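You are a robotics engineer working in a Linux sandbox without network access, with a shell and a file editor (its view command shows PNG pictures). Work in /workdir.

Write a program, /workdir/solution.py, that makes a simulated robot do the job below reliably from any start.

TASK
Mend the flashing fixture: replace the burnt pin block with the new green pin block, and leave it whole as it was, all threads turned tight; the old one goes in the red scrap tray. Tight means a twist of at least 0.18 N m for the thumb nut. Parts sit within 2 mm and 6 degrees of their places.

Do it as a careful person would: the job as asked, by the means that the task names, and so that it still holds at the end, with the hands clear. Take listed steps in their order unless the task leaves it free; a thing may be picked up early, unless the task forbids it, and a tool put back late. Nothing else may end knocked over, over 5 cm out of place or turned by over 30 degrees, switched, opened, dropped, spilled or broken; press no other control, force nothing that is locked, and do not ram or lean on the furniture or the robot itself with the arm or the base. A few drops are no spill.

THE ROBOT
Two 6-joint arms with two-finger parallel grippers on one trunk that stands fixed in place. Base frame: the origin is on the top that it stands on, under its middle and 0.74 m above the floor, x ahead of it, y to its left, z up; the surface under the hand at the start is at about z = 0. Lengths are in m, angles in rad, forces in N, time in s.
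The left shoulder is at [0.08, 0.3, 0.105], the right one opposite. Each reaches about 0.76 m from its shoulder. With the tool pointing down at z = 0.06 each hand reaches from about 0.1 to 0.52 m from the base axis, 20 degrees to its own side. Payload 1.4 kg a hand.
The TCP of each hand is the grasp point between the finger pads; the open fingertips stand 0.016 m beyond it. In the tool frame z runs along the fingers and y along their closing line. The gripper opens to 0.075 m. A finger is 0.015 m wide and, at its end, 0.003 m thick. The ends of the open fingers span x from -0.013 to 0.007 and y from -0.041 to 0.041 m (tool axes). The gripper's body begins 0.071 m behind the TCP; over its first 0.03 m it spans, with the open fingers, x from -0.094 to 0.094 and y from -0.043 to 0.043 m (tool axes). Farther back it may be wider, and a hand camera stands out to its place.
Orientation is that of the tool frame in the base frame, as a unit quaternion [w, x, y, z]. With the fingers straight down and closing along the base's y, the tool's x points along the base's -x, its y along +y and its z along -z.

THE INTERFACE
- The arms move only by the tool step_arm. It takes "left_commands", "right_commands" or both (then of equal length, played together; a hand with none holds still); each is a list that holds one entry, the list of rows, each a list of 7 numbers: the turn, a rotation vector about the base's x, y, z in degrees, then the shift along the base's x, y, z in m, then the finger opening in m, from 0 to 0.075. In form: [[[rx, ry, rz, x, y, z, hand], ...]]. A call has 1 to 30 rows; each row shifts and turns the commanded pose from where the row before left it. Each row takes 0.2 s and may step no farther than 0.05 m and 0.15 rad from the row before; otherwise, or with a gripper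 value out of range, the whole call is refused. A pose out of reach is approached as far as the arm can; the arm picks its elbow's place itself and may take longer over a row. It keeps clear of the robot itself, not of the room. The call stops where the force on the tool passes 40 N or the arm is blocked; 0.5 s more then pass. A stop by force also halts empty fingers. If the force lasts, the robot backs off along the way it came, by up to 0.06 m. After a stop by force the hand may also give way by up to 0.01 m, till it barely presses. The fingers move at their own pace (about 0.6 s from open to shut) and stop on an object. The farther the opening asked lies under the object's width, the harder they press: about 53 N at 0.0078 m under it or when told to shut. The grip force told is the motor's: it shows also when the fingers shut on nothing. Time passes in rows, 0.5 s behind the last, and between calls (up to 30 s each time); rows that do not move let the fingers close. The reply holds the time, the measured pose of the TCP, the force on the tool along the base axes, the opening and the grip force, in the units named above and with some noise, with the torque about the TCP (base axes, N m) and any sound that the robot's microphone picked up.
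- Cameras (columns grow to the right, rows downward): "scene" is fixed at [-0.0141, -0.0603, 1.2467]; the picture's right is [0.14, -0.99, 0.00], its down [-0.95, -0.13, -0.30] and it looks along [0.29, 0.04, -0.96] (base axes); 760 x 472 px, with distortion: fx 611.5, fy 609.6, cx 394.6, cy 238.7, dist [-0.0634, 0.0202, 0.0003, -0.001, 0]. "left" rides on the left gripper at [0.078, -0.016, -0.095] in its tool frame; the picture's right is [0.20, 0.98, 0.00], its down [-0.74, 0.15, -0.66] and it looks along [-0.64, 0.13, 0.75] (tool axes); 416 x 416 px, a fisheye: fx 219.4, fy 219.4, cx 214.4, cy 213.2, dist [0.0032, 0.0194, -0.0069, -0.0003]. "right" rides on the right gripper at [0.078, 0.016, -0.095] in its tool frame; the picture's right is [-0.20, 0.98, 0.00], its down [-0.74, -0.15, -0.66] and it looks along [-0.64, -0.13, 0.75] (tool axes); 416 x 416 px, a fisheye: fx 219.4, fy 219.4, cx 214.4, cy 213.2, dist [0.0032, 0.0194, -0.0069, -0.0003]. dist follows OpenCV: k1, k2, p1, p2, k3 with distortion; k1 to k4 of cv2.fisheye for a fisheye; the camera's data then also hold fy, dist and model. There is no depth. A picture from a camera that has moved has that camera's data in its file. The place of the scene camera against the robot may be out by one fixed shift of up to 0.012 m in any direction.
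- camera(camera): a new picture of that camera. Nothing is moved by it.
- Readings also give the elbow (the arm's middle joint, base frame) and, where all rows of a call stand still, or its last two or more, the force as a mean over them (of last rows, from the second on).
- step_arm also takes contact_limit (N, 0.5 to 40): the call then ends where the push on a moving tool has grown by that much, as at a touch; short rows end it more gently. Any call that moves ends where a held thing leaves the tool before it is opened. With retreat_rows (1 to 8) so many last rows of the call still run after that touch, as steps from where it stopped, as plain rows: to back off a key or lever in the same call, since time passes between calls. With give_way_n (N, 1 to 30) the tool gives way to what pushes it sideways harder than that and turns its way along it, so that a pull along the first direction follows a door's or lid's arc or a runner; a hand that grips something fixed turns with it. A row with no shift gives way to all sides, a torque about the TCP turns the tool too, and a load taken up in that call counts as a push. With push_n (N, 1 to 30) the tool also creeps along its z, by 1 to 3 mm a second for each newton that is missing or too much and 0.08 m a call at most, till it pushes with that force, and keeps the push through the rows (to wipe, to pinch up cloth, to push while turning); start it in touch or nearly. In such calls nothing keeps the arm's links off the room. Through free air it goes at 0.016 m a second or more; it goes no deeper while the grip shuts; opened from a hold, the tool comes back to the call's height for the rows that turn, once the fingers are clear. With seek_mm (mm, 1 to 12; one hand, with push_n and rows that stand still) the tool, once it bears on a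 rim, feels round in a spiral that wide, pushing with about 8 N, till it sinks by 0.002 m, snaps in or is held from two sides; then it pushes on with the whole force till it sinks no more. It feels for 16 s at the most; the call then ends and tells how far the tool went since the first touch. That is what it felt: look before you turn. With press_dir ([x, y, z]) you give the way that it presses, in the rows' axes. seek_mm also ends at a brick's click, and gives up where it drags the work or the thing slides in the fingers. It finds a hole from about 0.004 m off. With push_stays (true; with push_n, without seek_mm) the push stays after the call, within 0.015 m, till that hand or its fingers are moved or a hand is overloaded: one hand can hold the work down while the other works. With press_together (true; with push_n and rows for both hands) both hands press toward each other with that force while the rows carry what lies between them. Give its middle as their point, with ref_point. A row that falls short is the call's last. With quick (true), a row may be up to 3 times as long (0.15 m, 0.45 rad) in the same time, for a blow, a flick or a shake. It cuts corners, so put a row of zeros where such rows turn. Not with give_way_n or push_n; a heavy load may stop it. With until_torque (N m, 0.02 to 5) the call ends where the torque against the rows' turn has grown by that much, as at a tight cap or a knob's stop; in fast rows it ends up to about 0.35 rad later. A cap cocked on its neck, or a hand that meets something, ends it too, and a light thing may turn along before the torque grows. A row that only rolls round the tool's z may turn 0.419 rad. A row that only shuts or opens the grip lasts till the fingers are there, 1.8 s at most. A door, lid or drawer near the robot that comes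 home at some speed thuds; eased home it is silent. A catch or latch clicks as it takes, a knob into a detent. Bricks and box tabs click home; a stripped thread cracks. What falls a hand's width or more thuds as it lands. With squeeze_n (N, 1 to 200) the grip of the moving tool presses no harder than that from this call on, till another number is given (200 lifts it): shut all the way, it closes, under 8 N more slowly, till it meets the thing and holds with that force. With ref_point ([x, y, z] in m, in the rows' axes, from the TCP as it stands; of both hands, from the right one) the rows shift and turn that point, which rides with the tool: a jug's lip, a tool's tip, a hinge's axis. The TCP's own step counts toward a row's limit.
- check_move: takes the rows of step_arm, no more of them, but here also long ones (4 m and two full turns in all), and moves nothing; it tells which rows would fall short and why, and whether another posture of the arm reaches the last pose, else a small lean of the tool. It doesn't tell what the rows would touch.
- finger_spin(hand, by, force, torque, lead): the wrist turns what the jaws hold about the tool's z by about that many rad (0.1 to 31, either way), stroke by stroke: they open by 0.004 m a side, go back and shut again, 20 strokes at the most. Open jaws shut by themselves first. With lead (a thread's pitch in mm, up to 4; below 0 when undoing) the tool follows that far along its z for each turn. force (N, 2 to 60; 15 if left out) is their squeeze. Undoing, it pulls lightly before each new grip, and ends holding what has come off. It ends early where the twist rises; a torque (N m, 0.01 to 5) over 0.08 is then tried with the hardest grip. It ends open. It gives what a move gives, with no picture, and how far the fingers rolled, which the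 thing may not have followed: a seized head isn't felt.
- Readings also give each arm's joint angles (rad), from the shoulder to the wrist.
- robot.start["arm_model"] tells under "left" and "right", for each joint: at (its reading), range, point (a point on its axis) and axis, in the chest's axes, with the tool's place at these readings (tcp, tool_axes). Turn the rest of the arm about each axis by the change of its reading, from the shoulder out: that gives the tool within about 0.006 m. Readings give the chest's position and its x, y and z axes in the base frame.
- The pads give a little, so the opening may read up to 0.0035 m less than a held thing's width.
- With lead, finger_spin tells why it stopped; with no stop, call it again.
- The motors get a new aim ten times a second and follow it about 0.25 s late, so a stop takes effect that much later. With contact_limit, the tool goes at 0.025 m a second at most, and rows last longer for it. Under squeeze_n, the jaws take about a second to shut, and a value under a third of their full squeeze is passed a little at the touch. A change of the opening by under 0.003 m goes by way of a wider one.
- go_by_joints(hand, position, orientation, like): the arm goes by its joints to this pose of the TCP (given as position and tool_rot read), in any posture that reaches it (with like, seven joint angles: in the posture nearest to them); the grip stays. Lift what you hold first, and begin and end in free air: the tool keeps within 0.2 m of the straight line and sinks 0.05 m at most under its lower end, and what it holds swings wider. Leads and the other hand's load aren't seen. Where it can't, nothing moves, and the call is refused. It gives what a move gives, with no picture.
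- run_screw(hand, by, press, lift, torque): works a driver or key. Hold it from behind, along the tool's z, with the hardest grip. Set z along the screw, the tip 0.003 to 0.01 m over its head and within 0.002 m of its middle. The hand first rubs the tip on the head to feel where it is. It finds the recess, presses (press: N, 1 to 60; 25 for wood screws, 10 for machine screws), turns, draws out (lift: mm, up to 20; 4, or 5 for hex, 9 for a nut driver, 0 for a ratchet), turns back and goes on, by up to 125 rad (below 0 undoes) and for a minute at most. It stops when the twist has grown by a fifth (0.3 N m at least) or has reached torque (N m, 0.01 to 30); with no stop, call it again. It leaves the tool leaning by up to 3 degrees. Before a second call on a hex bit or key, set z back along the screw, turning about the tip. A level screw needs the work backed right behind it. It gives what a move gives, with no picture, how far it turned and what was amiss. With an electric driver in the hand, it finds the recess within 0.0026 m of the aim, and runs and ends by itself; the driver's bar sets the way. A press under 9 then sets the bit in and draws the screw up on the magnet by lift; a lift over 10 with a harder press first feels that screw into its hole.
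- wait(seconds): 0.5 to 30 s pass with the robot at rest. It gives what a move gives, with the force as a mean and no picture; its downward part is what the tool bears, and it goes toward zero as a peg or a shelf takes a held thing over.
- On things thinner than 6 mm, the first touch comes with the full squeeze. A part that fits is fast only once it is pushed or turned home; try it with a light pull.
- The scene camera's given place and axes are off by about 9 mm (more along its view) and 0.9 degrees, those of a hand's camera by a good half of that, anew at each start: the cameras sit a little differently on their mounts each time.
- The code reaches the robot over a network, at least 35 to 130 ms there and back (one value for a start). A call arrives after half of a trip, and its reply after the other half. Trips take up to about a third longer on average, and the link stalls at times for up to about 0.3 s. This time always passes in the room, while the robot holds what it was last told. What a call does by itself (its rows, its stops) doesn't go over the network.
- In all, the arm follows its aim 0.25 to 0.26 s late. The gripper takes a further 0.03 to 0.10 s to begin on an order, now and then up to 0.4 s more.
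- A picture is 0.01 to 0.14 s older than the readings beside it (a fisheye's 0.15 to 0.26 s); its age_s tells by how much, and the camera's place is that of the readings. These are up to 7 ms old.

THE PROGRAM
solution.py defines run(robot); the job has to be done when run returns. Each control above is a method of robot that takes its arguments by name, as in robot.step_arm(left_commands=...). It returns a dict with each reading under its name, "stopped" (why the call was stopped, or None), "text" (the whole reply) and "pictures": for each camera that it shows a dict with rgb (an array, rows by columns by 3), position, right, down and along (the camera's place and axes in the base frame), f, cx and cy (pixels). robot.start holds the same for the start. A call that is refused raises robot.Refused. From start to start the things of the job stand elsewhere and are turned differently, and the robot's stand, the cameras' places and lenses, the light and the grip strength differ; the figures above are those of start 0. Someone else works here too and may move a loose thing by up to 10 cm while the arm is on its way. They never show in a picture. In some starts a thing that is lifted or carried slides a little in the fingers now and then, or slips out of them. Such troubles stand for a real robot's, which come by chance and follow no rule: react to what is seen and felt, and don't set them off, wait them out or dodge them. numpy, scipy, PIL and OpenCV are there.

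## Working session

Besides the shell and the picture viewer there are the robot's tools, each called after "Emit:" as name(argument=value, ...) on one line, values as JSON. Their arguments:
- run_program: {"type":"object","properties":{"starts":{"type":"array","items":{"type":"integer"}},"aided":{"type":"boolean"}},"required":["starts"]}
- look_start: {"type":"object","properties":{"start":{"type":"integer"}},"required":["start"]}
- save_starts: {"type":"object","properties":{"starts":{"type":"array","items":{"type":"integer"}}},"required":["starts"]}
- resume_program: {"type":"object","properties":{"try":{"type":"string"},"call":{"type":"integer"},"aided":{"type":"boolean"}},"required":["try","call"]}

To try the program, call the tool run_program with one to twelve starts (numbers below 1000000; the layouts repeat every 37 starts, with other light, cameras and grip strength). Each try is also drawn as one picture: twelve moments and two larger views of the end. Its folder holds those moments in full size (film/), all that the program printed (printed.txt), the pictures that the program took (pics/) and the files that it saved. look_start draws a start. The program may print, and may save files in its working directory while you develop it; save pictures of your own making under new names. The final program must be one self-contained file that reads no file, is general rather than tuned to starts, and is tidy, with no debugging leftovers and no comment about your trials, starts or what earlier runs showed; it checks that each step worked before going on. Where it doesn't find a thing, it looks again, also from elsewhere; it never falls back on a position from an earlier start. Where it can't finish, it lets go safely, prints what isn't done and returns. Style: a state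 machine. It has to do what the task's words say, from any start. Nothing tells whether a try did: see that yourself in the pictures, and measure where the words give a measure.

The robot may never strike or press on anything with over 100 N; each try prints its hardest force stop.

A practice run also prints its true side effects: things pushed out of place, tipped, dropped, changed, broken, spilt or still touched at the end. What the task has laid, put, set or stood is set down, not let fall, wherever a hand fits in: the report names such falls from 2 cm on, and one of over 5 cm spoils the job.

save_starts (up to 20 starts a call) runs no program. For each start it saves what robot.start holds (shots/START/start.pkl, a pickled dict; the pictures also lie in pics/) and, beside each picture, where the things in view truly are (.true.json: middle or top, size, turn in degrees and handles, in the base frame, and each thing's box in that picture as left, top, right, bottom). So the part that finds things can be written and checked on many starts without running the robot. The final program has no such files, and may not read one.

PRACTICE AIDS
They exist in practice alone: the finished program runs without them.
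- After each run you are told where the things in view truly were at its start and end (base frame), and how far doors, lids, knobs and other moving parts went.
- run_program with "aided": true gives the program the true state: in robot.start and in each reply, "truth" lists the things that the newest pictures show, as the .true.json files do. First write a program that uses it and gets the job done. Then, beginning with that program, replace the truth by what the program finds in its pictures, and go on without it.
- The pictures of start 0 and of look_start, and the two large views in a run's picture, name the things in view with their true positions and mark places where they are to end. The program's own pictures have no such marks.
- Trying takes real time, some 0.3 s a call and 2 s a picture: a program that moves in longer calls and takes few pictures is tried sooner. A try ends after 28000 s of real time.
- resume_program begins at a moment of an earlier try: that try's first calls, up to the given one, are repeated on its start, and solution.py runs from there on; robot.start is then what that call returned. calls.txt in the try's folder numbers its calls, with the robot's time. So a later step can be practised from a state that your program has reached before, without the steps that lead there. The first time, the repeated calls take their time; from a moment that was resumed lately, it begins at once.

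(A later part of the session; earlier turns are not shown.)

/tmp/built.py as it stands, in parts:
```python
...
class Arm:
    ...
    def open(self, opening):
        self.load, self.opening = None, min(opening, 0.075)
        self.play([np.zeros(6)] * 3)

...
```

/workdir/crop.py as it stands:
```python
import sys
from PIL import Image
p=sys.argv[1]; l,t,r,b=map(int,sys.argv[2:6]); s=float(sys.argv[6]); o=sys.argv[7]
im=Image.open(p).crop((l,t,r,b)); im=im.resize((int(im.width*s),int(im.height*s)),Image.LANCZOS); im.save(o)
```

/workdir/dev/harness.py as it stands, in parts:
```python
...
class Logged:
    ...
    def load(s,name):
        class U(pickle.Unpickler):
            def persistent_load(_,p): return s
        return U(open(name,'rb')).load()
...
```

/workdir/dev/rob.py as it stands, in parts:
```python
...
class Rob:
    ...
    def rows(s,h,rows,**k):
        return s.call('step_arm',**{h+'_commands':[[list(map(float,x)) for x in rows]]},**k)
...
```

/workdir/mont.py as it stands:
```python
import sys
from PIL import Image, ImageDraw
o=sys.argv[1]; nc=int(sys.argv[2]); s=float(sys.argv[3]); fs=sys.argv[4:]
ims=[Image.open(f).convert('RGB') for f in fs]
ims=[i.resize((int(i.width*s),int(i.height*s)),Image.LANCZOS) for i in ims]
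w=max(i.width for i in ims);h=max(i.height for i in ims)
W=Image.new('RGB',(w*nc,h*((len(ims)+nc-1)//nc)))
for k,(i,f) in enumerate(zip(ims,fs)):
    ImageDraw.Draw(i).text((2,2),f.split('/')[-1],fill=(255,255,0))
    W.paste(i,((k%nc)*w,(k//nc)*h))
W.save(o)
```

View /workdir/v/a.png

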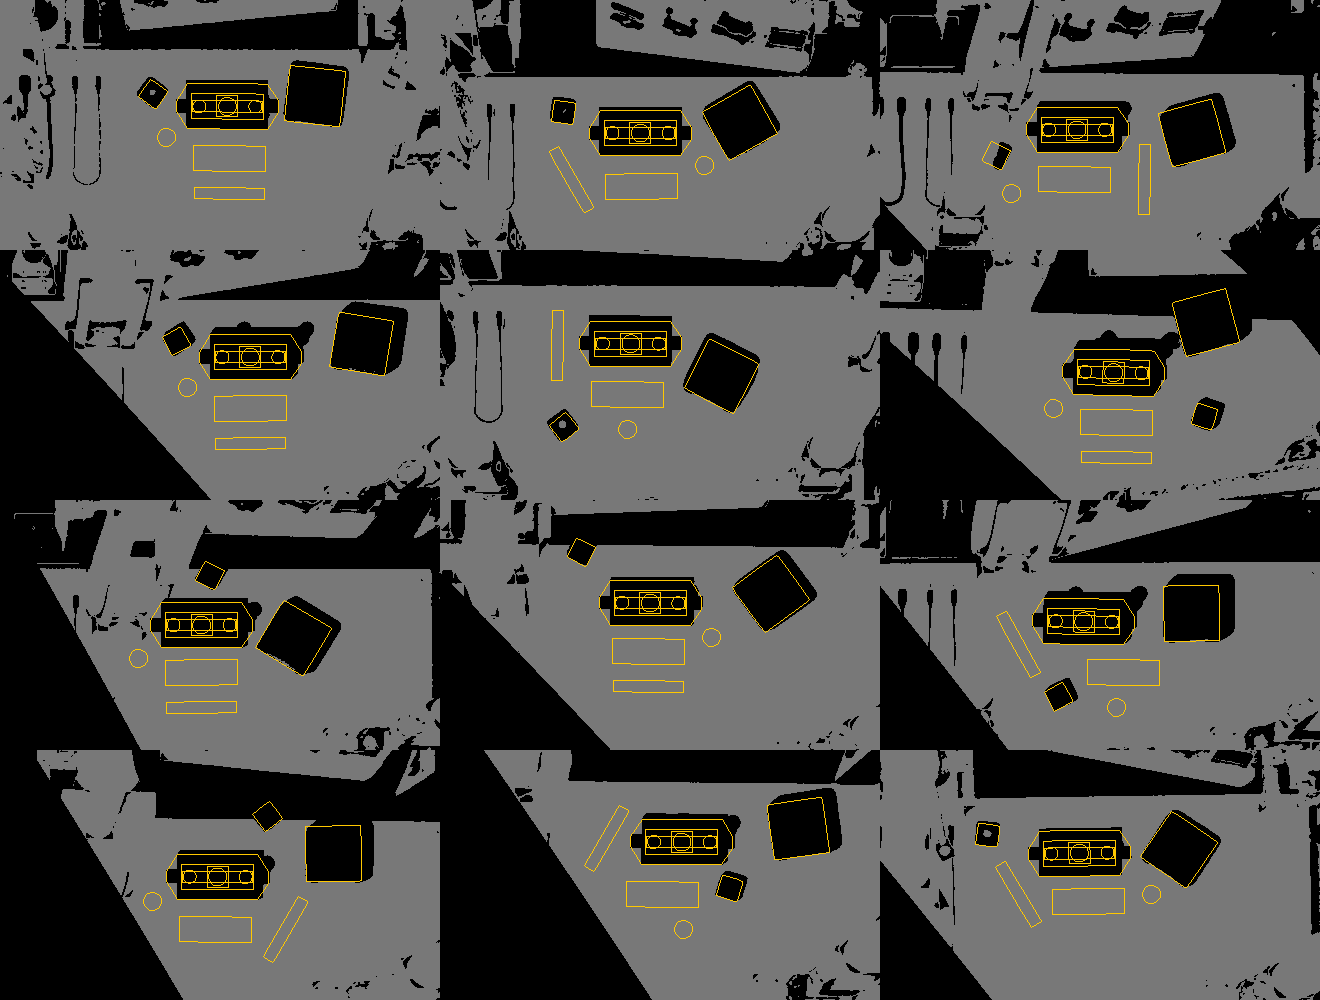

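```bash
cd /workdir/dev; echo '{"stop":"sum(job.troubles.values())>=2"}' > cfg.json
```

```text
(no output)
```

Emit:
run_program(starts=[1], aided=true)

```text
start 1: the program ran to its end; ended at 913 s after 291 calls; force stops 0; side effects: fx block is still touched; picture: runs/013_start1/film.png
truly, at the start (base frame, m): green pin block middle [0.343, 0.194, 0.009], turned -99.0 degrees; nest plate middle [0.3, 0.04, 0.037], turned -90.0 degrees; reference board middle [0.3, 0.04, 0.041], turned -90.0 degrees; red bridge middle [0.3, 0.04, 0.05], turned -90.0 degrees; thumb nut middle [0.3, 0.096, 0.066], turned -90.0 degrees; thumb nut middle [0.3, -0.016, 0.066], turned -90.0 degrees; red scrap tray top [0.32, -0.156, 0.004], turned -59.0 degrees; white plug middle [0.351, 0.295, 0.005], turned -90.0 degrees; white plug middle [0.351, 0.341, 0.005], turned -90.0 degrees; blue plug middle [0.348, 0.395, 0.005], turned -90.0 degrees; blue plug middle [0.347, 0.441, 0.005], turned -90.0 degrees; red scrap tray middle [0.32, -0.156, 0.014], turned -59.0 degrees; docked watch head middle [0.469, 0.47, 0.051], turned -20.0 degrees; white lead middle [0.229, 0.318, 0.002]; red plug middle [0.348, 0.495, 0.005], turned -90.0 degrees; blue lead middle [0.229, 0.418, 0.002]
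truly, at the end (base frame, m): green pin block middle [0.3, 0.04, 0.027], turned -90.0 degrees; nest plate middle [0.166, 0.037, 0.003], turned -90.0 degrees; reference board middle [0.237, -0.088, 0.004], turned -91.0 degrees; red bridge middle [0.266, 0.205, 0.01], turned -120.0 degrees; thumb nut middle [0.18, 0.152, 0.007], turned -69.0 degrees; thumb nut middle [0.178, -0.071, 0.007], turned -115.0 degrees; burnt pin block middle [0.322, -0.156, 0.013], turned 31.0 degrees; red scrap tray top [0.32, -0.156, 0.004], turned -59.0 degrees; red scrap tray middle [0.32, -0.156, 0.014], turned -59.0 degrees; fixture leaflet middle [0.541, -0.092, 0.133], turned -98.0 degrees; white lead middle [0.229, 0.318, 0.002]; white plug middle [0.351, 0.341, 0.005], turned -90.0 degrees; blue plug middle [0.348, 0.395, 0.005], turned -90.0 degrees; blue lead middle [0.229, 0.418, 0.002]; blue plug middle [0.347, 0.441, 0.005], turned -90.0 degrees
[0] survey r  26s/49s 
[16] allot r green pin block 26s/1s [343.0, 194.0, 9.0] y-99.0 t0
[16] unscrew r right thumb nut 383s/640s [300.0, 96.0, 66.0] y-90.0 t0 [300.0, -16.0, 72.0] y-118.0 t0
[66] pick r right thumb nut 395s/17s [300.0, 96.0, 66.0] y-90.0 t0 [300.0, -16.0, 72.0] y-118.0 t0
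[79] grasp r right thumb nut 399s/7s [300.0, 96.0, 66.0] y-90.0 t0 [301.0, -15.0, 78.0] y-116.0 t1
[82] park r right thumb nut 412s/26s [300.0, 96.0, 66.0] y-90.0 t0 [178.0, -71.0, 7.0] y-115.0 t0
[91] unscrew l left thumb nut 679s/473s [300.0, 95.0, 76.0] y-69.0 t0 [178.0, -71.0, 7.0] y-115.0 t0
[135] grasp l left thumb nut 682s/7s [301.0, 94.0, 85.0] y-69.0 t0 [178.0, -71.0, 7.0] y-115.0 t0
[138] park l left thumb nut 697s/31s [180.0, 152.0, 7.0] y-69.0 t0 [178.0, -71.0, 7.0] y-115.0 t0
[146] pick l red bridge 709s/19s [300.0, 40.0, 50.0] y-90.0 t0
[159] grasp l red bridge 715s/10s [303.0, 37.0, 81.0] y-90.0 t0
[162] park l red bridge 727s/25s [266.0, 205.0, 10.0] y-120.0 t0
[170] pick l reference board 744s/26s [300.0, 40.0, 41.0] y-90.0 t0
[186] grasp l reference board 748s/7s [301.0, 40.0, 45.0] y-90.0 t0
[189] park l reference board 762s/26s [237.0, -88.0, 4.0] y-91.0 t0
[197] pick l nest plate 775s/21s [300.0, 40.0, 37.0] y-90.0 t0
[211] grasp l nest plate 780s/11s [301.0, 38.0, 74.0] y-90.0 t0
[214] park l nest plate 792s/22s [166.0, 37.0, 3.0] y-90.0 t0
[223] pick r burnt pin block 822s/25s [300.0, 40.0, 27.0] y-90.0 t0
grasp, burnt pin block: the fingers shut to 0.0499 m
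[239] grasp r burnt pin block 824s/3s [300.0, 40.0, 27.0] y-90.0 t0
[240] recover r burnt pin block 825s/2s [300.0, 40.0, 27.0] y-90.0 t0
[241] pick r burnt pin block 842s/25s [300.0, 40.0, 27.0] y-90.0 t0
[255] grasp r burnt pin block 846s/8s [303.0, 43.0, 35.0] y-90.0 t0
[258] discard r burnt pin block 880s/72s [322.0, -156.0, 13.0] y31.0 t0
[268] pick l green pin block 902s/25s [343.0, 194.0, 9.0] y-99.0 t0
[284] grasp l green pin block 906s/7s [346.0, 194.0, 18.0] y-97.0 t0
seat, green pin block: it slipped out of the fingers
[287] seat l green pin block 913s/15s [300.0, 40.0, 27.0] y-90.0 t0
```

```bash
cd /workdir; cat > dev/lg.py <<'E'
import pickle,sys,glob,numpy as np
np.set_printoptions(precision=1,suppress=True,linewidth=220)
run=glob.glob(f'/workdir/runs/{sys.argv[1]}*')[0]; log=pickle.load(open(run+'/log.pkl','rb')); a,b=int(sys.argv[2]),int(sys.argv[3]); off=int(sys.argv[4]) if len(sys.argv)>4 else 0
for i in range(a-off,min(b+1-off,len(log))):
    n,k,r=log[i]
    if n=='camera': print(i+off,'camera',k['camera']); continue
    h=k.get('hand') or ('left' if 'left_commands' in k else 'right'); rows=np.array(k.get(h+'_commands',[[[0]*7]])[0])
    o={x:v for x,v in k.items() if 'commands' not in x and x!='hand'}
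    print(i+off,n[:4],h[0],len(rows),rows[:,3:6].sum(0)*1000,rows[:,:3].sum(0),round(rows[-1,6],3),o or '','->',f"{r['time_s']:.1f}",np.array(r[h+'_position'])*1000,'F',np.array(r[h+'_wrist_force']),'op',r[h+'_opening'],r['stopped'] or '',r.get('fingers rolled',''),r.get('sound',''))
E
python3 dev/lg.py 013 228 291; ls -la --time-style=full-iso runs/013_start1/st | head -8
```

```text
228 step r 1 [-2.2  1.1 -1.3] [-0.1  0.4  1. ] 0.062  -> 813.4 [302.7  38.4  56.5] F [-1.3 -2.6 -0.1] op 0.0619   
229 step r 1 [-1.1  0.   0.1] [-0.1  0.2  0.8] 0.062  -> 814.1 [302.6  39.8  56. ] F [-1.7 -2.3 -1.3] op 0.0619   
230 step r 1 [-1.  -0.9  0.5] [-0.1  0.3  0.2] 0.062  -> 814.9 [302.1  39.9  56.2] F [0.3 1.4 0.7] op 0.0619   
231 step r 1 [-0.7 -1.   0.4] [-0.2  0.3  0. ] 0.062  -> 815.6 [300.8  37.3  54.7] F [1.9 2.  0.6] op 0.0619   
232 step r 1 [0.3 0.8 1.4] [ 0.  -0.2  0.1] 0.062  -> 816.4 [300.8  39.8  57.6] F [-2.3 -2.1 -0.2] op 0.0619   
233 step r 3 [  0.  -0. -14.] [-0. -0. -0.] 0.062  -> 817.6 [299.5  37.7  46.1] F [0.7 0.8 0.7] op 0.0619   
234 camera right
235 step r 1 [ 0.6  0.9 -2.3] [ 0.1 -0.3 -0.1] 0.062  -> 818.5 [300.7  38.3  44.1] F [-1.5 -0.7  0.5] op 0.0619   
236 step r 1 [-0.3  0.5 -0.9] [-0.  -0.3 -0. ] 0.062  -> 819.2 [299.6  39.4  42.8] F [0.6 0.8 1.2] op 0.0619   
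237 step r 1 [ 0.5 -0.3 -0. ] [-0.  -0.2 -0.2] 0.062  -> 820.0 [299.3  38.6  40.9] F [1.7 0.5 0.4] op 0.0619   
238 step r 1 [0.7 0.3 1.3] [ 0.1 -0.2 -0.2] 0.062  -> 820.7 [299.2  38.8  41.1] F [-0.4 -0.8 -0.6] op 0.0619   
239 step r 1 [0.8 0.1 1.2] [ 0.  -0.2 -0.2] 0.062  -> 821.5 [299.8  38.4  41.5] F [1.5 0.9 1. ] op 0.0619   
240 step r 6 [0. 0. 0.] [0. 0. 0.] 0.0 {'squeeze_n': 40} -> 823.7 [300.6  38.3  41.6] F [4.7 5.  0.3] op 0.0499   
241 step r 4 [ 0.3 -0.7 18.8] [ 0.1 -0.   0. ] 0.0  -> 825.0 [301.5  37.6  45.5] F [ -9.5  -7.  -35.6] op 0.0499   
242 step r 6 [-0.1  0.6 26.1] [-0.2 -0.  -0. ] 0.062  -> 832.6 [303.8  39.6  87.3] F [0.9 1.5 2.1] op 0.0617   
243 camera right
244 step r 5 [  1.1  -1.2 -30.3] [-0.1  0.  -0.2] 0.062  -> 834.3 [302.7  37.1  55.8] F [2.1 2.6 0.3] op 0.0617   
245 camera right
246 step r 1 [-0.5  0.6  1.1] [ 0.3  0.1 -0.1] 0.062  -> 835.2 [302.7  37.6  56.8] F [3.4 3.4 0.3] op 0.0617   
247 step r 1 [-0.5  0.3  0.4] [0.2 0.2 0. ] 0.062  -> 836.0 [302.7  38.   56.9] F [ 0.5  1.  -1.2] op 0.0617   
248 step r 1 [-0.5 -0.   0.4] [ 0.1  0.2 -0. ] 0.062  -> 836.8 [302.3  38.6  57.4] F [ 1.5  2.1 -1. ] op 0.0617   
249 step r 1 [-0.2 -0.4  0. ] [-0.1 -0.   0. ] 0.062  -> 837.5 [302.1  38.7  57.4] F [ 1.5  2.5 -0.2] op 0.0617   
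250 step r 1 [-0.  -0.5  0. ] [-0.1 -0.   0. ] 0.062  -> 838.3 [301.2  37.6  58.3] F [2.  2.4 0. ] op 0.0617   
251 step r 3 [ -0.  -0. -14.] [-0. -0. -0.] 0.062  -> 839.4 [301.3  37.2  45.8] F [1.4 2.1 0.4] op 0.0617   
252 camera right
253 step r 1 [ 0.4  0.8 -1.7] [-0.1 -0.   0.1] 0.062  -> 840.3 [301.7  37.5  45.4] F [-1.8 -1.   0.3] op 0.0617   
254 step r 1 [ 0.1  0.6 -1.4] [-0.2 -0.   0.1] 0.062  -> 841.1 [301.4  38.8  44.2] F [-0.5 -0.5  1.2] op 0.0617   
255 step r 1 [ 0.4 -0.3 -0.5] [-0.1  0.1  0. ] 0.062  -> 841.9 [301.8  38.3  43.5] F [-1.5 -2.4  0.7] op 0.0617   
256 step r 6 [0. 0. 0.] [0. 0. 0.] 0.0 {'squeeze_n': 40} -> 844.2 [302.2  39.   43.4] F [-1.4 -2.   1.2] op 0.0412   
257 step r 4 [0.3 0.7 9. ] [-0.   0.   0.2] 0.0 {'contact_limit': 14} -> 845.6 [304.5  41.   51.5] F [-2.2 -2.8  0. ] op 0.0412   
258 camera right
259 step r 29 [  17.7 -194.7   32.9] [  5.2  -3.7 120.5] 0.0  -> 863.6 [ 319.3 -155.2   84.9] F [ 0.9 -0.7  0.7] op 0.041   
260 camera right
261 step r 5 [  0.4   0.1 -26. ] [ 0.1 -0.1  0.1] 0.0  -> 871.5 [ 319.7 -154.9   60.1] F [-0.4 -0.1  0. ] op 0.041   
262 camera right
263 step r 5 [ -0.3   0.4 -27.4] [-0.2 -0.2 -0. ] 0.0  -> 873.4 [ 318.6 -155.1   32.7] F [0.9 0.2 1.3] op 0.041   
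264 step r 10 [ -0.1   0.  -17.9] [0. 0. 0.] 0.0 {'contact_limit': 4} -> 875.1 [ 320.3 -154.4   24.5] F [-1.5 -0.8  0.1] op 0.041 stopped in row 6 (right hand): the force on the tool changed by as much as was asked; the commanded pose now lies on the row's line, as far along as the tool got  
265 step r 7 [ -0.4  -0.7 -10.5] [ 0.1 -0.1  0.5] 0.0 {'contact_limit': 4} -> 876.4 [ 320.5 -154.7   24.4] F [-0.7  0.4  3.3] op 0.041 stopped in row 4 (right hand): the force on the tool changed by as much as was asked; the commanded pose now lies on the row's line, as far along as the tool got  
266 step r 3 [0. 0. 0.] [0. 0. 0.] 0.062  -> 877.8 [ 319.9 -155.    23.8] F [ 0.9  1.  -0.4] op 0.0621   
267 step r 7 [-0.5 -0.3 39.2] [-0.  -0.   0.1] 0.062  -> 879.8 [ 320.3 -155.1   61.2] F [-0.3  1.  -2. ] op 0.0621   
268 step r 24 [  88.2 -138.7   66.1] [  -0.6    2.9 -121.2] 0.062  -> 886.5 [ 409.5 -293.5  129.8] F [-2.5 -0.7 -1.1] op 0.0621   
269 step l 20 [ -64.6 -105.2  -61.4] [  2.5  -0.5 -98.9] 0.062  -> 891.1 [342.8 193.4  72.5] F [-0.1 -0.5  0.5] op 0.0623   
270 camera left
271 step l 6 [  0.1  -1.3 -32.5] [-0.  -0.  -0.3] 0.062  -> 893.1 [341.8 192.2  39.8] F [-0.6  0.   0.3] op 0.0623   
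272 camera left
273 step l 1 [ 0.1 -1.4 -2. ] [ 0.4  0.1 -0.5] 0.062  -> 894.1 [341.  190.4  36.3] F [-1.4  1.6 -0.2] op 0.0623   
274 step l 1 [ 0.6 -0.1  0.4] [ 0.2 -0.1 -0.2] 0.062  -> 894.9 [341.7 189.8  36.4] F [0.1 0.1 0.6] op 0.0623   
275 step l 1 [0.1 0.3 0.4] [ 0.2 -0.1  0.1] 0.062  -> 895.6 [341.7 189.5  36.5] F [ 0.   0.9 -1. ] op 0.0623   
276 step l 1 [0.1 0.5 0.3] [ 0.  -0.   0.2] 0.062  -> 896.4 [343.1 188.9  37.4] F [-2.   1.5 -0.9] op 0.0623   
277 step l 1 [-0.9  0.9 -0.3] [-0.   0.2  0.3] 0.062  -> 897.1 [343.7 190.5  37.4] F [ 0.5 -0.2  0.7] op 0.0623   
278 step l 3 [  0.2  -0.1 -14. ] [0. 0. 0.] 0.062  -> 898.3 [343.  191.1  24.2] F [-0.2 -0.6  0.8] op 0.0623   
279 camera left
280 step l 1 [-0.5  0.1 -1. ] [ 0.  -0.1  0.3] 0.062  -> 899.3 [343.2 191.2  23.5] F [ 0.8 -0.4  0.4] op 0.0623   
281 step l 1 [-0.6  0.1 -0.6] [0.  0.1 0.3] 0.062  -> 900.0 [342.3 191.5  22.5] F [-1.  -0.6  1.5] op 0.0623   
282 step l 1 [ 0.  -0.1  0.1] [ 0.  -0.1  0.3] 0.062  -> 900.8 [342.2 190.6  22.4] F [ 0.6 -0.1  1.8] op 0.0623   
283 step l 1 [0.1 0.5 0.2] [ 0.1  0.  -0. ] 0.062  -> 901.5 [341.7 191.5  22. ] F [ 1.9 -0.2  0.3] op 0.0623   
284 step l 1 [ 0.4 -0.1  0.5] [ 0.1  0.  -0.1] 0.062  -> 902.3 [341.7 191.4  21.9] F [0.  0.  0.1] op 0.0623   
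285 step l 6 [0. 0. 0.] [0. 0. 0.] 0.0 {'squeeze_n': 40} -> 904.7 [343.8 190.1  22.8] F [ 0.8 -2.4  5. ] op 0.0412   
286 step l 5 [ 1.4 -1.2 12.2] [-0.3 -0.4  0.2] 0.0 {'contact_limit': 14} -> 906.2 [344.7 189.8  32. ] F [ 0.  -0.2 -1.3] op 0.0412   
287 camera left
288 step l 17 [ -46.  -155.4   27.6] [-0.3  1.   7.7] 0.0  -> 911.2 [296.4  35.2  63.4] F [ 0.6 -0.9  0.4] op 0.0412   
289 camera left
290 step l 1 [ 1.4 -1.3 -9.1] [-0.  -0.2  0.3] 0.0  -> 912.1 [297.9  33.6  55.6] F [-0.1  0.4  1.4] op 0.0416   
291 step l 1 [ 0.3 -0.2 -3.6] [-0.  -0.2  0.3] 0.0  -> 913.3 [297.6  33.8  54.2] F [ 0.1 -0.6  1.3] op 0.0 stopped in row 1 (left hand): the held thing left the tool; the commanded pose is now the measured one  
total 23056
drwxr-xr-x 2 agent agent    4096 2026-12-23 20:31:52.191419591 +0000 .
drwxr-xr-x 5 agent agent    4096 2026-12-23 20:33:06.639416247 +0000 ..
-rw-r--r-- 1 agent agent 2612153 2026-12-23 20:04:38.567492955 +0000 0000_survey.pkl
-rw-r--r-- 1 agent agent  496209 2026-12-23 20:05:27.343490764 +0000 0016_allot.pkl
-rw-r--r-- 1 agent agent  496691 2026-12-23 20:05:28.037503584 +0000 0016_choose.pkl
-rw-r--r-- 1 agent agent  496692 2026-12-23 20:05:28.043490733 +0000 0016_unscrew.pkl
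-rw-r--r-- 1 agent agent  496752 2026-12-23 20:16:07.758973181 +0000 0066_choose.pkl
```

View /workdir/runs/013_start1/film.png

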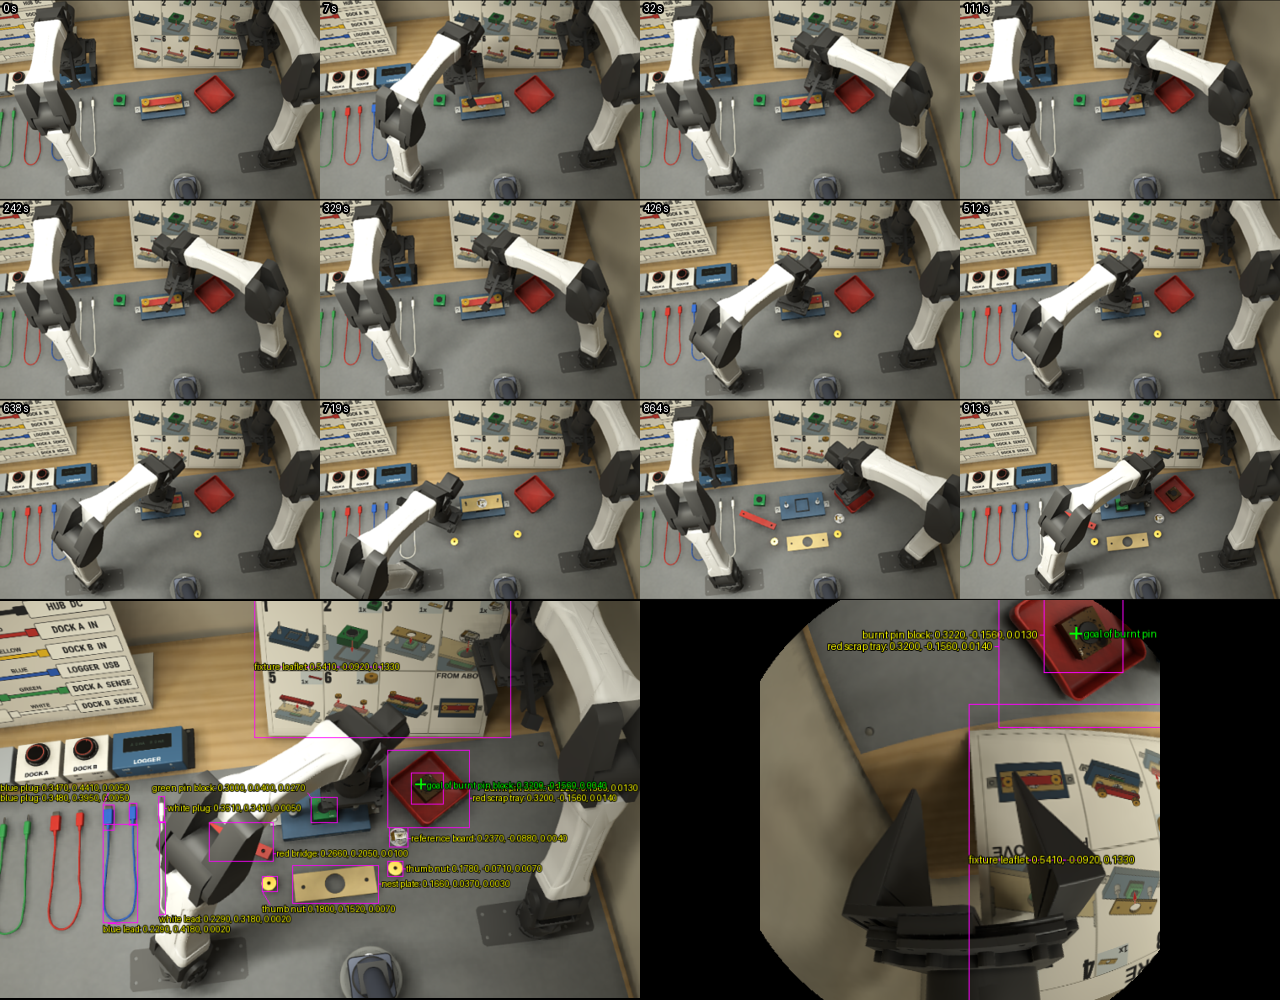

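```bash
cd /workdir; python3 - <<'E'
import pickle,numpy as np
log=pickle.load(open('runs/013_start1/log.pkl','rb')); t=0
for i,(n,k,r) in enumerate(log[:140]):
    if n=='finger_spin': print(i,k['by'],r['strokes'],r['fingers rolled'],round(r['time_s']-t,1),r['stopped'],np.round(np.array(r[k['hand']+'_position'])-p[k['hand']+'_position'],4)*1000,round(p[k['hand']+'_joint angles'][-1]*57.3),round(r[k['hand']+'_joint angles'][-1]*57.3))
    if n=='camera' and r.get('truth') and i>16:
        tr=r['truth']; tr=tr['things'] if isinstance(tr,dict) else tr
        print('    ',i,[(x['centre'][2],x['yaw']) for x in tr if x['name']=='thumb nut'])
    if 'left_position' in r: t=r['time_s']; p=r
print(log[66][2]['text'][-900:] if log[66][0]!='camera' else log[65][2]['text'][-900:])
E
nproc; free -g | head -2; echo '{"stop":"name==\"allot\""}' > dev/cfg.json
```

```text
     18 [(0.066, -90.0), (0.066, -90.0)]
     20 [(0.066, -90.0), (0.066, -90.0)]
24 -6.5 6 -6.493 68.8 None [ 0.  -6.6 -2.2] 67 -52
     26 [(0.066, -90.0), (0.067, -98.0)]
32 -6.5 4 -6.493 40.4 None [ 0.2 -0.4  0.4] 67 62
     34 [(0.066, -90.0), (0.068, -95.0)]
39 -6.5 4 -6.493 39.8 None [ 0.8 -0.6 -0.5] 67 61
     41 [(0.066, -90.0), (0.069, -94.0)]
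47 -6.5 4 -6.493 39.7 None [-0.6 -1.4 -1. ] 67 61
     49 [(0.066, -90.0), (0.07, -95.0)]
54 -6.5 4 -6.493 39.8 None [ 0.8 -1.1 -0.7] 67 61
     56 [(0.066, -90.0), (0.071, -95.0)]
59 -6.5 4 -6.493 39.8 None [ 1.6 -0.6  0.6] 67 63
     61 [(0.066, -90.0), (0.072, -96.0)]
65 -6.5 6 -6.493 49.5 None [ 0.9 -1.1  6.5] 67 56
     68 [(0.066, -90.0), (0.072, -118.0)]
     70 [(0.066, -90.0), (0.072, -118.0)]
     77 [(0.066, -90.0), (0.072, -118.0)]
     82 [(0.066, -90.0), (0.078, -116.0)]
     84 [(0.066, -90.0), (0.042, -115.0)]
     90 [(0.066, -90.0), (0.007, -115.0)]
     93 [(0.066, -90.0), (0.007, -115.0)]
     95 [(0.066, -90.0), (0.007, -115.0)]
101 -6.5 4 -6.493 39.3 None [-0.2  0.1  1.2] -67 -62
     103 [(0.067, -90.0), (0.007, -115.0)]
108 -6.5 4 -6.493 39.2 None [-0.5 -0.2  2.1] -67 -63
     110 [(0.068, -88.0), (0.007, -115.0)]
113 -6.5 4 -6.493 38.2 None [-0.1 -0.2  2.1] -68 -63
     115 [(0.069, -86.0), (0.007, -115.0)]
118 -6.5 4 -6.493 38.6 None [-1.  -0.2  0.9] -68 -63
     120 [(0.07, -83.0), (0.007, -115.0)]
126 -6.5 4 -6.493 38.4 None [-0.2  0.3  3.7] -68 -62
     128 [(0.071, -78.0), (0.007, -115.0)]
134 -6.5 4 -6.493 36.4 it has come off its thread and is still held [0.6 2.2 6.7] -67 -62
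     135 [(0.076, -69.0), (0.007, -115.0)]
     138 [(0.085, -69.0), (0.007, -115.0)]
time_s: 383.4
left_position: [0.4128, 0.2985, 0.1303]
left_tool_rot: [0.018, -0.008, 1.0, -0.007]
left_wrist_force: [0.1, -0.3, -0.9]
left_ft_torque: [0.0, 0.0, 0.01]
left_opening: 0.0751
left_gripper_force: 0.1
left_joint angles: [-0.003, 0.463, 0.0, 1.227, 1.417, 1.557, 0.012]
left_elbow: [0.1978, 0.301, 0.3409]
right_position: [0.3025, -0.0164, 0.112]
right_tool_rot: [-0.027, 0.122, 0.992, 0.01]
right_wrist_force: [-0.4, -0.1, -0.7]
right_ft_torque: [0.03, -0.01, 0.01]
right_opening: 0.0385
right_gripper_force: 0.1
right_joint angles: [0.74, 0.503, 0.0, 1.255, 1.403, 1.517, 0.984]
right_elbow: [0.1688, -0.201, 0.3361]
right joints allow a turn about the tool's z of: [1.047, -3.142]
chest position: [0.0001, -0.0001, 0.1048]
chest axes: [[1.0, 0.0, 0.0], [0.0, 1.0, 0.0], [0.0, 0.0, 1.0]]
2
               total        used        free      shared  buff/cache   available
Mem:               3           0           3           0           0           3
```

Emit:
run_program(starts=[2,4,7,10,13,21], aided=true)

```text
start 2: the program ran to its end; ended at 27 s after 16 calls; force stops 0; side effects: none; picture: runs/014_start2/film.png
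truly, at the start (base frame, m): green pin block middle [0.399, 0.057, 0.009], turned -17.0 degrees; nest plate middle [0.3, -0.01, 0.037], turned -90.0 degrees; reference board middle [0.3, -0.01, 0.041], turned -90.0 degrees; red bridge middle [0.3, -0.01, 0.05], turned -90.0 degrees; thumb nut middle [0.3, 0.046, 0.066], turned -90.0 degrees; thumb nut middle [0.3, -0.066, 0.066], turned -90.0 degrees; burnt pin block middle [0.3, -0.01, 0.027], turned -90.0 degrees; red scrap tray top [0.211, -0.201, 0.004], turned -88.0 degrees; white plug middle [0.351, 0.291, 0.005], turned -90.0 degrees; blue plug middle [0.348, 0.345, 0.005], turned -90.0 degrees; white plug middle [0.351, 0.245, 0.005], turned -90.0 degrees; docked watch head middle [0.469, 0.42, 0.051], turned -20.0 degrees; blue plug middle [0.347, 0.391, 0.005], turned -90.0 degrees; red plug middle [0.348, 0.445, 0.005], turned -90.0 degrees; white lead middle [0.229, 0.268, 0.002]; blue lead middle [0.229, 0.368, 0.002]
truly, at the end (base frame, m): green pin block middle [0.399, 0.057, 0.009], turned -17.0 degrees; nest plate middle [0.3, -0.01, 0.037], turned -90.0 degrees; reference board middle [0.3, -0.01, 0.041], turned -90.0 degrees; red bridge middle [0.3, -0.01, 0.05], turned -90.0 degrees; thumb nut middle [0.3, 0.046, 0.066], turned -90.0 degrees; thumb nut middle [0.3, -0.066, 0.066], turned -90.0 degrees; burnt pin block middle [0.3, -0.01, 0.027], turned -90.0 degrees; red scrap tray top [0.211, -0.201, 0.004], turned -88.0 degrees; white plug middle [0.351, 0.291, 0.005], turned -90.0 degrees; blue plug middle [0.348, 0.345, 0.005], turned -90.0 degrees; white plug middle [0.351, 0.245, 0.005], turned -90.0 degrees; docked watch head middle [0.469, 0.42, 0.051], turned -20.0 degrees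; blue plug middle [0.347, 0.391, 0.005], turned -90.0 degrees; red plug middle [0.348, 0.445, 0.005], turned -90.0 degrees; red scrap tray middle [0.211, -0.201, 0.014], turned -88.0 degrees; white lead middle [0.229, 0.268, 0.002]
[0] survey r  27s/54s 
[16] allot r green pin block 27s/1s [399.0, 57.0, 9.0] y-17.0 t0

start 4: the program ran to its end; ended at 29 s after 16 calls; force stops 0; side effects: none; picture: runs/014_start4/film.png
truly, at the start (base frame, m): green pin block middle [0.38, 0.086, 0.009], turned 32.0 degrees; nest plate middle [0.35, -0.06, 0.037], turned -90.0 degrees; reference board middle [0.35, -0.06, 0.041], turned -90.0 degrees; red bridge middle [0.35, -0.06, 0.05], turned -90.0 degrees; thumb nut middle [0.35, -0.004, 0.066], turned -90.0 degrees; thumb nut middle [0.35, -0.116, 0.066], turned -90.0 degrees; burnt pin block middle [0.35, -0.06, 0.027], turned -90.0 degrees; red scrap tray top [0.372, -0.277, 0.004], turned -99.0 degrees; blue plug middle [0.398, 0.295, 0.005], turned -90.0 degrees; red scrap tray middle [0.372, -0.277, 0.014], turned -99.0 degrees; blue plug middle [0.397, 0.341, 0.005], turned -90.0 degrees; white plug middle [0.401, 0.241, 0.005], turned -90.0 degrees; red plug middle [0.398, 0.395, 0.005], turned -90.0 degrees; white plug middle [0.401, 0.195, 0.005], turned -90.0 degrees; docked watch head middle [0.519, 0.37, 0.051], turned -20.0 degrees; blue lead middle [0.279, 0.318, 0.002]
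truly, at the end (base frame, m): green pin block middle [0.38, 0.086, 0.009], turned 32.0 degrees; nest plate middle [0.35, -0.06, 0.037], turned -90.0 degrees; reference board middle [0.35, -0.06, 0.041], turned -90.0 degrees; red bridge middle [0.35, -0.06, 0.05], turned -90.0 degrees; thumb nut middle [0.35, -0.004, 0.066], turned -90.0 degrees; thumb nut middle [0.35, -0.116, 0.066], turned -90.0 degrees; burnt pin block middle [0.35, -0.06, 0.027], turned -90.0 degrees; red scrap tray top [0.372, -0.277, 0.004], turned -99.0 degrees; blue plug middle [0.398, 0.295, 0.005], turned -90.0 degrees; blue plug middle [0.397, 0.341, 0.005], turned -90.0 degrees; white plug middle [0.401, 0.241, 0.005], turned -90.0 degrees; docked watch head middle [0.519, 0.37, 0.051], turned -20.0 degrees; red plug middle [0.398, 0.395, 0.005], turned -90.0 degrees; white plug middle [0.401, 0.195, 0.005], turned -90.0 degrees; blue lead middle [0.279, 0.318, 0.002]; red plug middle [0.397, 0.441, 0.005], turned -90.0 degrees
[0] survey r  28s/56s 
[16] allot r green pin block 28s/1s [380.0, 86.0, 9.0] y32.0 t0

start 7: the program ran to its end; ended at 28 s after 16 calls; force stops 0; side effects: none; picture: runs/014_start7/film.png
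truly, at the start (base frame, m): green pin block middle [0.215, -0.194, 0.009], turned -18.0 degrees; nest plate middle [0.3, -0.01, 0.037], turned -90.0 degrees; reference board middle [0.3, -0.01, 0.041], turned -90.0 degrees; red bridge middle [0.3, -0.01, 0.05], turned -90.0 degrees; thumb nut middle [0.3, 0.046, 0.066], turned -90.0 degrees; thumb nut middle [0.3, -0.066, 0.066], turned -90.0 degrees; burnt pin block middle [0.3, -0.01, 0.027], turned -90.0 degrees; red scrap tray top [0.398, -0.191, 0.004], turned -74.0 degrees; white plug middle [0.351, 0.291, 0.005], turned -90.0 degrees; white plug middle [0.351, 0.245, 0.005], turned -90.0 degrees; blue plug middle [0.348, 0.345, 0.005], turned -90.0 degrees; red scrap tray middle [0.398, -0.191, 0.014], turned -74.0 degrees; docked watch head middle [0.469, 0.42, 0.051], turned -20.0 degrees; blue plug middle [0.347, 0.391, 0.005], turned -90.0 degrees; red plug middle [0.348, 0.445, 0.005], turned -90.0 degrees; white lead middle [0.229, 0.268, 0.002]
truly, at the end (base frame, m): green pin block middle [0.215, -0.194, 0.009], turned -18.0 degrees; nest plate middle [0.3, -0.01, 0.037], turned -90.0 degrees; reference board middle [0.3, -0.01, 0.041], turned -90.0 degrees; red bridge middle [0.3, -0.01, 0.05], turned -90.0 degrees; thumb nut middle [0.3, 0.046, 0.066], turned -90.0 degrees; thumb nut middle [0.3, -0.066, 0.066], turned -90.0 degrees; burnt pin block middle [0.3, -0.01, 0.027], turned -90.0 degrees; red scrap tray top [0.398, -0.191, 0.004], turned -74.0 degrees; white plug middle [0.351, 0.291, 0.005], turned -90.0 degrees; blue plug middle [0.348, 0.345, 0.005], turned -90.0 degrees; white plug middle [0.351, 0.245, 0.005], turned -90.0 degrees; blue plug middle [0.347, 0.391, 0.005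], turned -90.0 degrees; docked watch head middle [0.469, 0.42, 0.051], turned -20.0 degrees; red plug middle [0.348, 0.445, 0.005], turned -90.0 degrees; blue lead middle [0.229, 0.368, 0.002]; white lead middle [0.229, 0.268, 0.002]
[0] survey r  28s/57s 
[16] allot r green pin block 28s/1s [215.0, -194.0, 9.0] y-18.0 t0

start 10: the program ran to its end; ended at 27 s after 16 calls; force stops 0; side effects: none; picture: runs/014_start10/film.png
truly, at the start (base frame, m): green pin block middle [0.4, 0.025, 0.009], turned 149.0 degrees; nest plate middle [0.3, 0.04, 0.037], turned -90.0 degrees; reference board middle [0.3, 0.04, 0.041], turned -90.0 degrees; red bridge middle [0.3, 0.04, 0.05], turned -90.0 degrees; thumb nut middle [0.3, 0.096, 0.066], turned -90.0 degrees; thumb nut middle [0.3, -0.016, 0.066], turned -90.0 degrees; red scrap tray top [0.272, -0.142, 0.004], turned -122.0 degrees; white plug middle [0.351, 0.295, 0.005], turned -90.0 degrees; white plug middle [0.351, 0.341, 0.005], turned -90.0 degrees; blue plug middle [0.348, 0.395, 0.005], turned -90.0 degrees; blue plug middle [0.347, 0.441, 0.005], turned -90.0 degrees; docked watch head middle [0.469, 0.47, 0.051], turned -20.0 degrees; white lead middle [0.229, 0.318, 0.002]; red plug middle [0.348, 0.495, 0.005], turned -90.0 degrees; blue lead middle [0.229, 0.418, 0.002]; red scrap tray middle [0.272, -0.142, 0.014], turned -122.0 degrees
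truly, at the end (base frame, m): green pin block middle [0.4, 0.025, 0.009], turned 149.0 degrees; nest plate middle [0.3, 0.04, 0.037], turned -90.0 degrees; reference board middle [0.3, 0.04, 0.041], turned -90.0 degrees; red bridge middle [0.3, 0.04, 0.05], turned -90.0 degrees; thumb nut middle [0.3, 0.096, 0.066], turned -90.0 degrees; thumb nut middle [0.3, -0.016, 0.066], turned -90.0 degrees; red scrap tray top [0.272, -0.142, 0.004], turned -122.0 degrees; white plug middle [0.351, 0.295, 0.005], turned -90.0 degrees; white plug middle [0.351, 0.341, 0.005], turned -90.0 degrees; blue plug middle [0.348, 0.395, 0.005], turned -90.0 degrees; blue plug middle [0.347, 0.441, 0.005], turned -90.0 degrees; red scrap tray middle [0.272, -0.142, 0.014], turned -122.0 degrees; white lead middle [0.229, 0.318, 0.002]; blue lead middle [0.229, 0.418, 0.002]; fixture leaflet middle [0.575, -0.066, 0.133], turned -92.0 degrees; wiring chart middle [0.637, 0.568, 0.144], turned -90.0 degrees
[0] survey r  27s/52s 
[16] allot r green pin block 27s/1s [400.0, 25.0, 9.0] y149.0 t0

start 13: the program ran to its end; ended at 27 s after 16 calls; force stops 0; side effects: none; picture: runs/014_start13/film.png
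truly, at the start (base frame, m): green pin block middle [0.249, 0.211, 0.009], turned -135.0 degrees; nest plate middle [0.35, 0.04, 0.037], turned -90.0 degrees; reference board middle [0.35, 0.04, 0.041], turned -90.0 degrees; red bridge middle [0.35, 0.04, 0.05], turned -90.0 degrees; thumb nut middle [0.35, 0.096, 0.066], turned -90.0 degrees; thumb nut middle [0.35, -0.016, 0.066], turned -90.0 degrees; red scrap tray top [0.298, -0.176, 0.004], turned -59.0 degrees; white plug middle [0.401, 0.295, 0.005], turned -90.0 degrees; white plug middle [0.401, 0.341, 0.005], turned -90.0 degrees; blue plug middle [0.398, 0.395, 0.005], turned -90.0 degrees; white lead middle [0.279, 0.318, 0.002]; blue plug middle [0.397, 0.441, 0.005], turned -90.0 degrees; red scrap tray middle [0.298, -0.176, 0.014], turned -59.0 degrees; blue lead middle [0.279, 0.418, 0.002]; docked watch head middle [0.519, 0.47, 0.051], turned -20.0 degrees; red plug middle [0.398, 0.495, 0.005], turned -90.0 degrees
truly, at the end (base frame, m): green pin block middle [0.249, 0.211, 0.009], turned -135.0 degrees; nest plate middle [0.35, 0.04, 0.037], turned -90.0 degrees; reference board middle [0.35, 0.04, 0.041], turned -90.0 degrees; red bridge middle [0.35, 0.04, 0.05], turned -90.0 degrees; thumb nut middle [0.35, 0.096, 0.066], turned -90.0 degrees; thumb nut middle [0.35, -0.016, 0.066], turned -90.0 degrees; white plug middle [0.401, 0.295, 0.005], turned -90.0 degrees; white plug middle [0.401, 0.341, 0.005], turned -90.0 degrees; blue plug middle [0.398, 0.395, 0.005], turned -90.0 degrees; white lead middle [0.279, 0.318, 0.002]; blue plug middle [0.397, 0.441, 0.005], turned -90.0 degrees; red scrap tray middle [0.298, -0.176, 0.014], turned -59.0 degrees; blue lead middle [0.279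, 0.418, 0.002]; docked watch head middle [0.519, 0.47, 0.051], turned -20.0 degrees; red plug middle [0.398, 0.495, 0.005], turned -90.0 degrees; fixture leaflet middle [0.61, 0.002, 0.133], turned -86.0 degrees
[0] survey r  27s/54s 
[16] allot r green pin block 27s/1s [249.0, 211.0, 9.0] y-135.0 t0

start 21: the program ran to its end; ended at 27 s after 16 calls; force stops 0; side effects: none; picture: runs/014_start21/film.png
truly, at the start (base frame, m): green pin block middle [0.42, -0.108, 0.009], turned 40.0 degrees; nest plate middle [0.3, -0.01, 0.037], turned -90.0 degrees; reference board middle [0.3, -0.01, 0.041], turned -90.0 degrees; red bridge middle [0.3, -0.01, 0.05], turned -90.0 degrees; thumb nut middle [0.3, 0.046, 0.066], turned -90.0 degrees; thumb nut middle [0.3, -0.066, 0.066], turned -90.0 degrees; red scrap tray top [0.345, -0.241, 0.004], turned -90.0 degrees; white plug middle [0.351, 0.291, 0.005], turned -90.0 degrees; blue plug middle [0.348, 0.345, 0.005], turned -90.0 degrees; white plug middle [0.351, 0.245, 0.005], turned -90.0 degrees; red scrap tray middle [0.345, -0.241, 0.014], turned -90.0 degrees; docked watch head middle [0.469, 0.42, 0.051], turned -20.0 degrees; blue plug middle [0.347, 0.391, 0.005], turned -90.0 degrees; red plug middle [0.348, 0.445, 0.005], turned -90.0 degrees; white lead middle [0.229, 0.268, 0.002]; blue lead middle [0.229, 0.368, 0.002]
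truly, at the end (base frame, m): green pin block middle [0.42, -0.108, 0.009], turned 40.0 degrees; nest plate middle [0.3, -0.01, 0.037], turned -90.0 degrees; reference board middle [0.3, -0.01, 0.041], turned -90.0 degrees; red bridge middle [0.3, -0.01, 0.05], turned -90.0 degrees; thumb nut middle [0.3, 0.046, 0.066], turned -90.0 degrees; thumb nut middle [0.3, -0.066, 0.066], turned -90.0 degrees; red scrap tray top [0.345, -0.241, 0.004], turned -90.0 degrees; white plug middle [0.351, 0.291, 0.005], turned -90.0 degrees; white plug middle [0.351, 0.245, 0.005], turned -90.0 degrees; blue plug middle [0.348, 0.345, 0.005], turned -90.0 degrees; blue plug middle [0.347, 0.391, 0.005], turned -90.0 degrees; red plug middle [0.348, 0.445, 0.005], turned -90.0 degrees; white lead middle [0.229, 0.268, 0.002]; blue lead middle [0.229, 0.368, 0.002]; red scrap tray middle [0.345, -0.241, 0.014], turned -90.0 degrees; fixture leaflet middle [0.603, -0.108, 0.133], turned -95.0 degrees
[0] survey r  27s/55s 
[16] allot r green pin block 27s/1s [420.0, -108.0, 9.0] y40.0 t0
```

```bash
cd /workdir; ls -la --time-style=full-iso runs/014*/st/* | awk '{print $7,$9}'
```

```text
20:35:25.775409999 runs/014_start10/st/0000_survey.pkl
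20:36:18.155407646 runs/014_start10/st/0016_allot.pkl
20:35:23.407410105 runs/014_start13/st/0000_survey.pkl
20:36:17.451407678 runs/014_start13/st/0016_allot.pkl
20:34:47.663411710 runs/014_start2/st/0000_survey.pkl
20:35:41.229975222 runs/014_start2/st/0016_allot.pkl
20:34:50.181792101 runs/014_start21/st/0000_survey.pkl
20:35:45.663409106 runs/014_start21/st/0016_allot.pkl
20:34:50.175411597 runs/014_start4/st/0000_survey.pkl
20:35:45.668934848 runs/014_start4/st/0016_allot.pkl
20:34:47.663411710 runs/014_start7/st/0000_survey.pkl
20:35:44.456584031 runs/014_start7/st/0016_allot.pkl
```

```bash
cd /workdir; P=runs/013_start1/pics; ls $P | tail -22 | tr '\n' ' '; python3 crop.py $P/289_left.png 110 60 330 280 3 v/c1.png; python3 crop.py $P/258_right.png 110 60 330 280 3 v/c2.png;  python3 crop.py $P/243_right.png 110 60 330 280 3 v/c3.png; python3 crop.py $P/260_right.png 110 0 410 300 2.2 v/c4.png; python3 mont.py v/a.png 2 1 v/c1.png v/c2.png v/c3.png v/c4.png
```

```text
266_right.json 266_right.png 268_right.json 268_right.png 275_right.json 275_right.png 281_right.json 281_right.png 284_right.json 284_right.png 286_right.json 286_right.png 294_left.json 294_left.png 296_left.json 296_left.png 303_left.json 303_left.png 311_left.json 311_left.png 314_left.json 314_left.png Traceback (most recent call last):
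  File "/workdir/crop.py", line 4, in <module>
    im=Image.open(p).crop((l,t,r,b)); im=im.resize((int(im.width*s),int(im.height*s)),Image.LANCZOS); im.save(o)
       ~~~~~~~~~~^^^
    fp = builtins.open(filename, "rb")
FileNotFoundError: [Errno 2] No such file or directory: 'runs/013_start1/pics/289_left.png'
Traceback (most recent call last):
  File "/workdir/crop.py", line 4, in <module>
    im=Image.open(p).crop((l,t,r,b)); im=im.resize((int(im.width*s),int(im.height*s)),Image.LANCZOS); im.save(o)
       ~~~~~~~~~~^^^
FileNotFoundError: [Errno 2] No such file or directory: 'runs/013_start1/pics/258_right.png'
Traceback (most recent call last):
  File "/workdir/crop.py", line 4, in <module>
    im=Image.open(p).crop((l,t,r,b)); im=im.resize((int(im.width*s),int(im.height*s)),Image.LANCZOS); im.save(o)
       ~~~~~~~~~~^^^
FileNotFoundError: [Errno 2] No such file or directory: 'runs/013_start1/pics/243_right.png'
Traceback (most recent call last):
  File "/workdir/crop.py", line 4, in <module>
    im=Image.open(p).crop((l,t,r,b)); im=im.resize((int(im.width*s),int(im.height*s)),Image.LANCZOS); im.save(o)
       ~~~~~~~~~~^^^
FileNotFoundError: [Errno 2] No such file or directory: 'runs/013_start1/pics/260_right.png'
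Traceback (most recent call last):
  File "/workdir/mont.py", line 4, in <module>
    ims=[Image.open(f).convert('RGB') for f in fs]
         ~~~~~~~~~~^^^
FileNotFoundError: [Errno 2] No such file or directory: 'v/c1.png'
```

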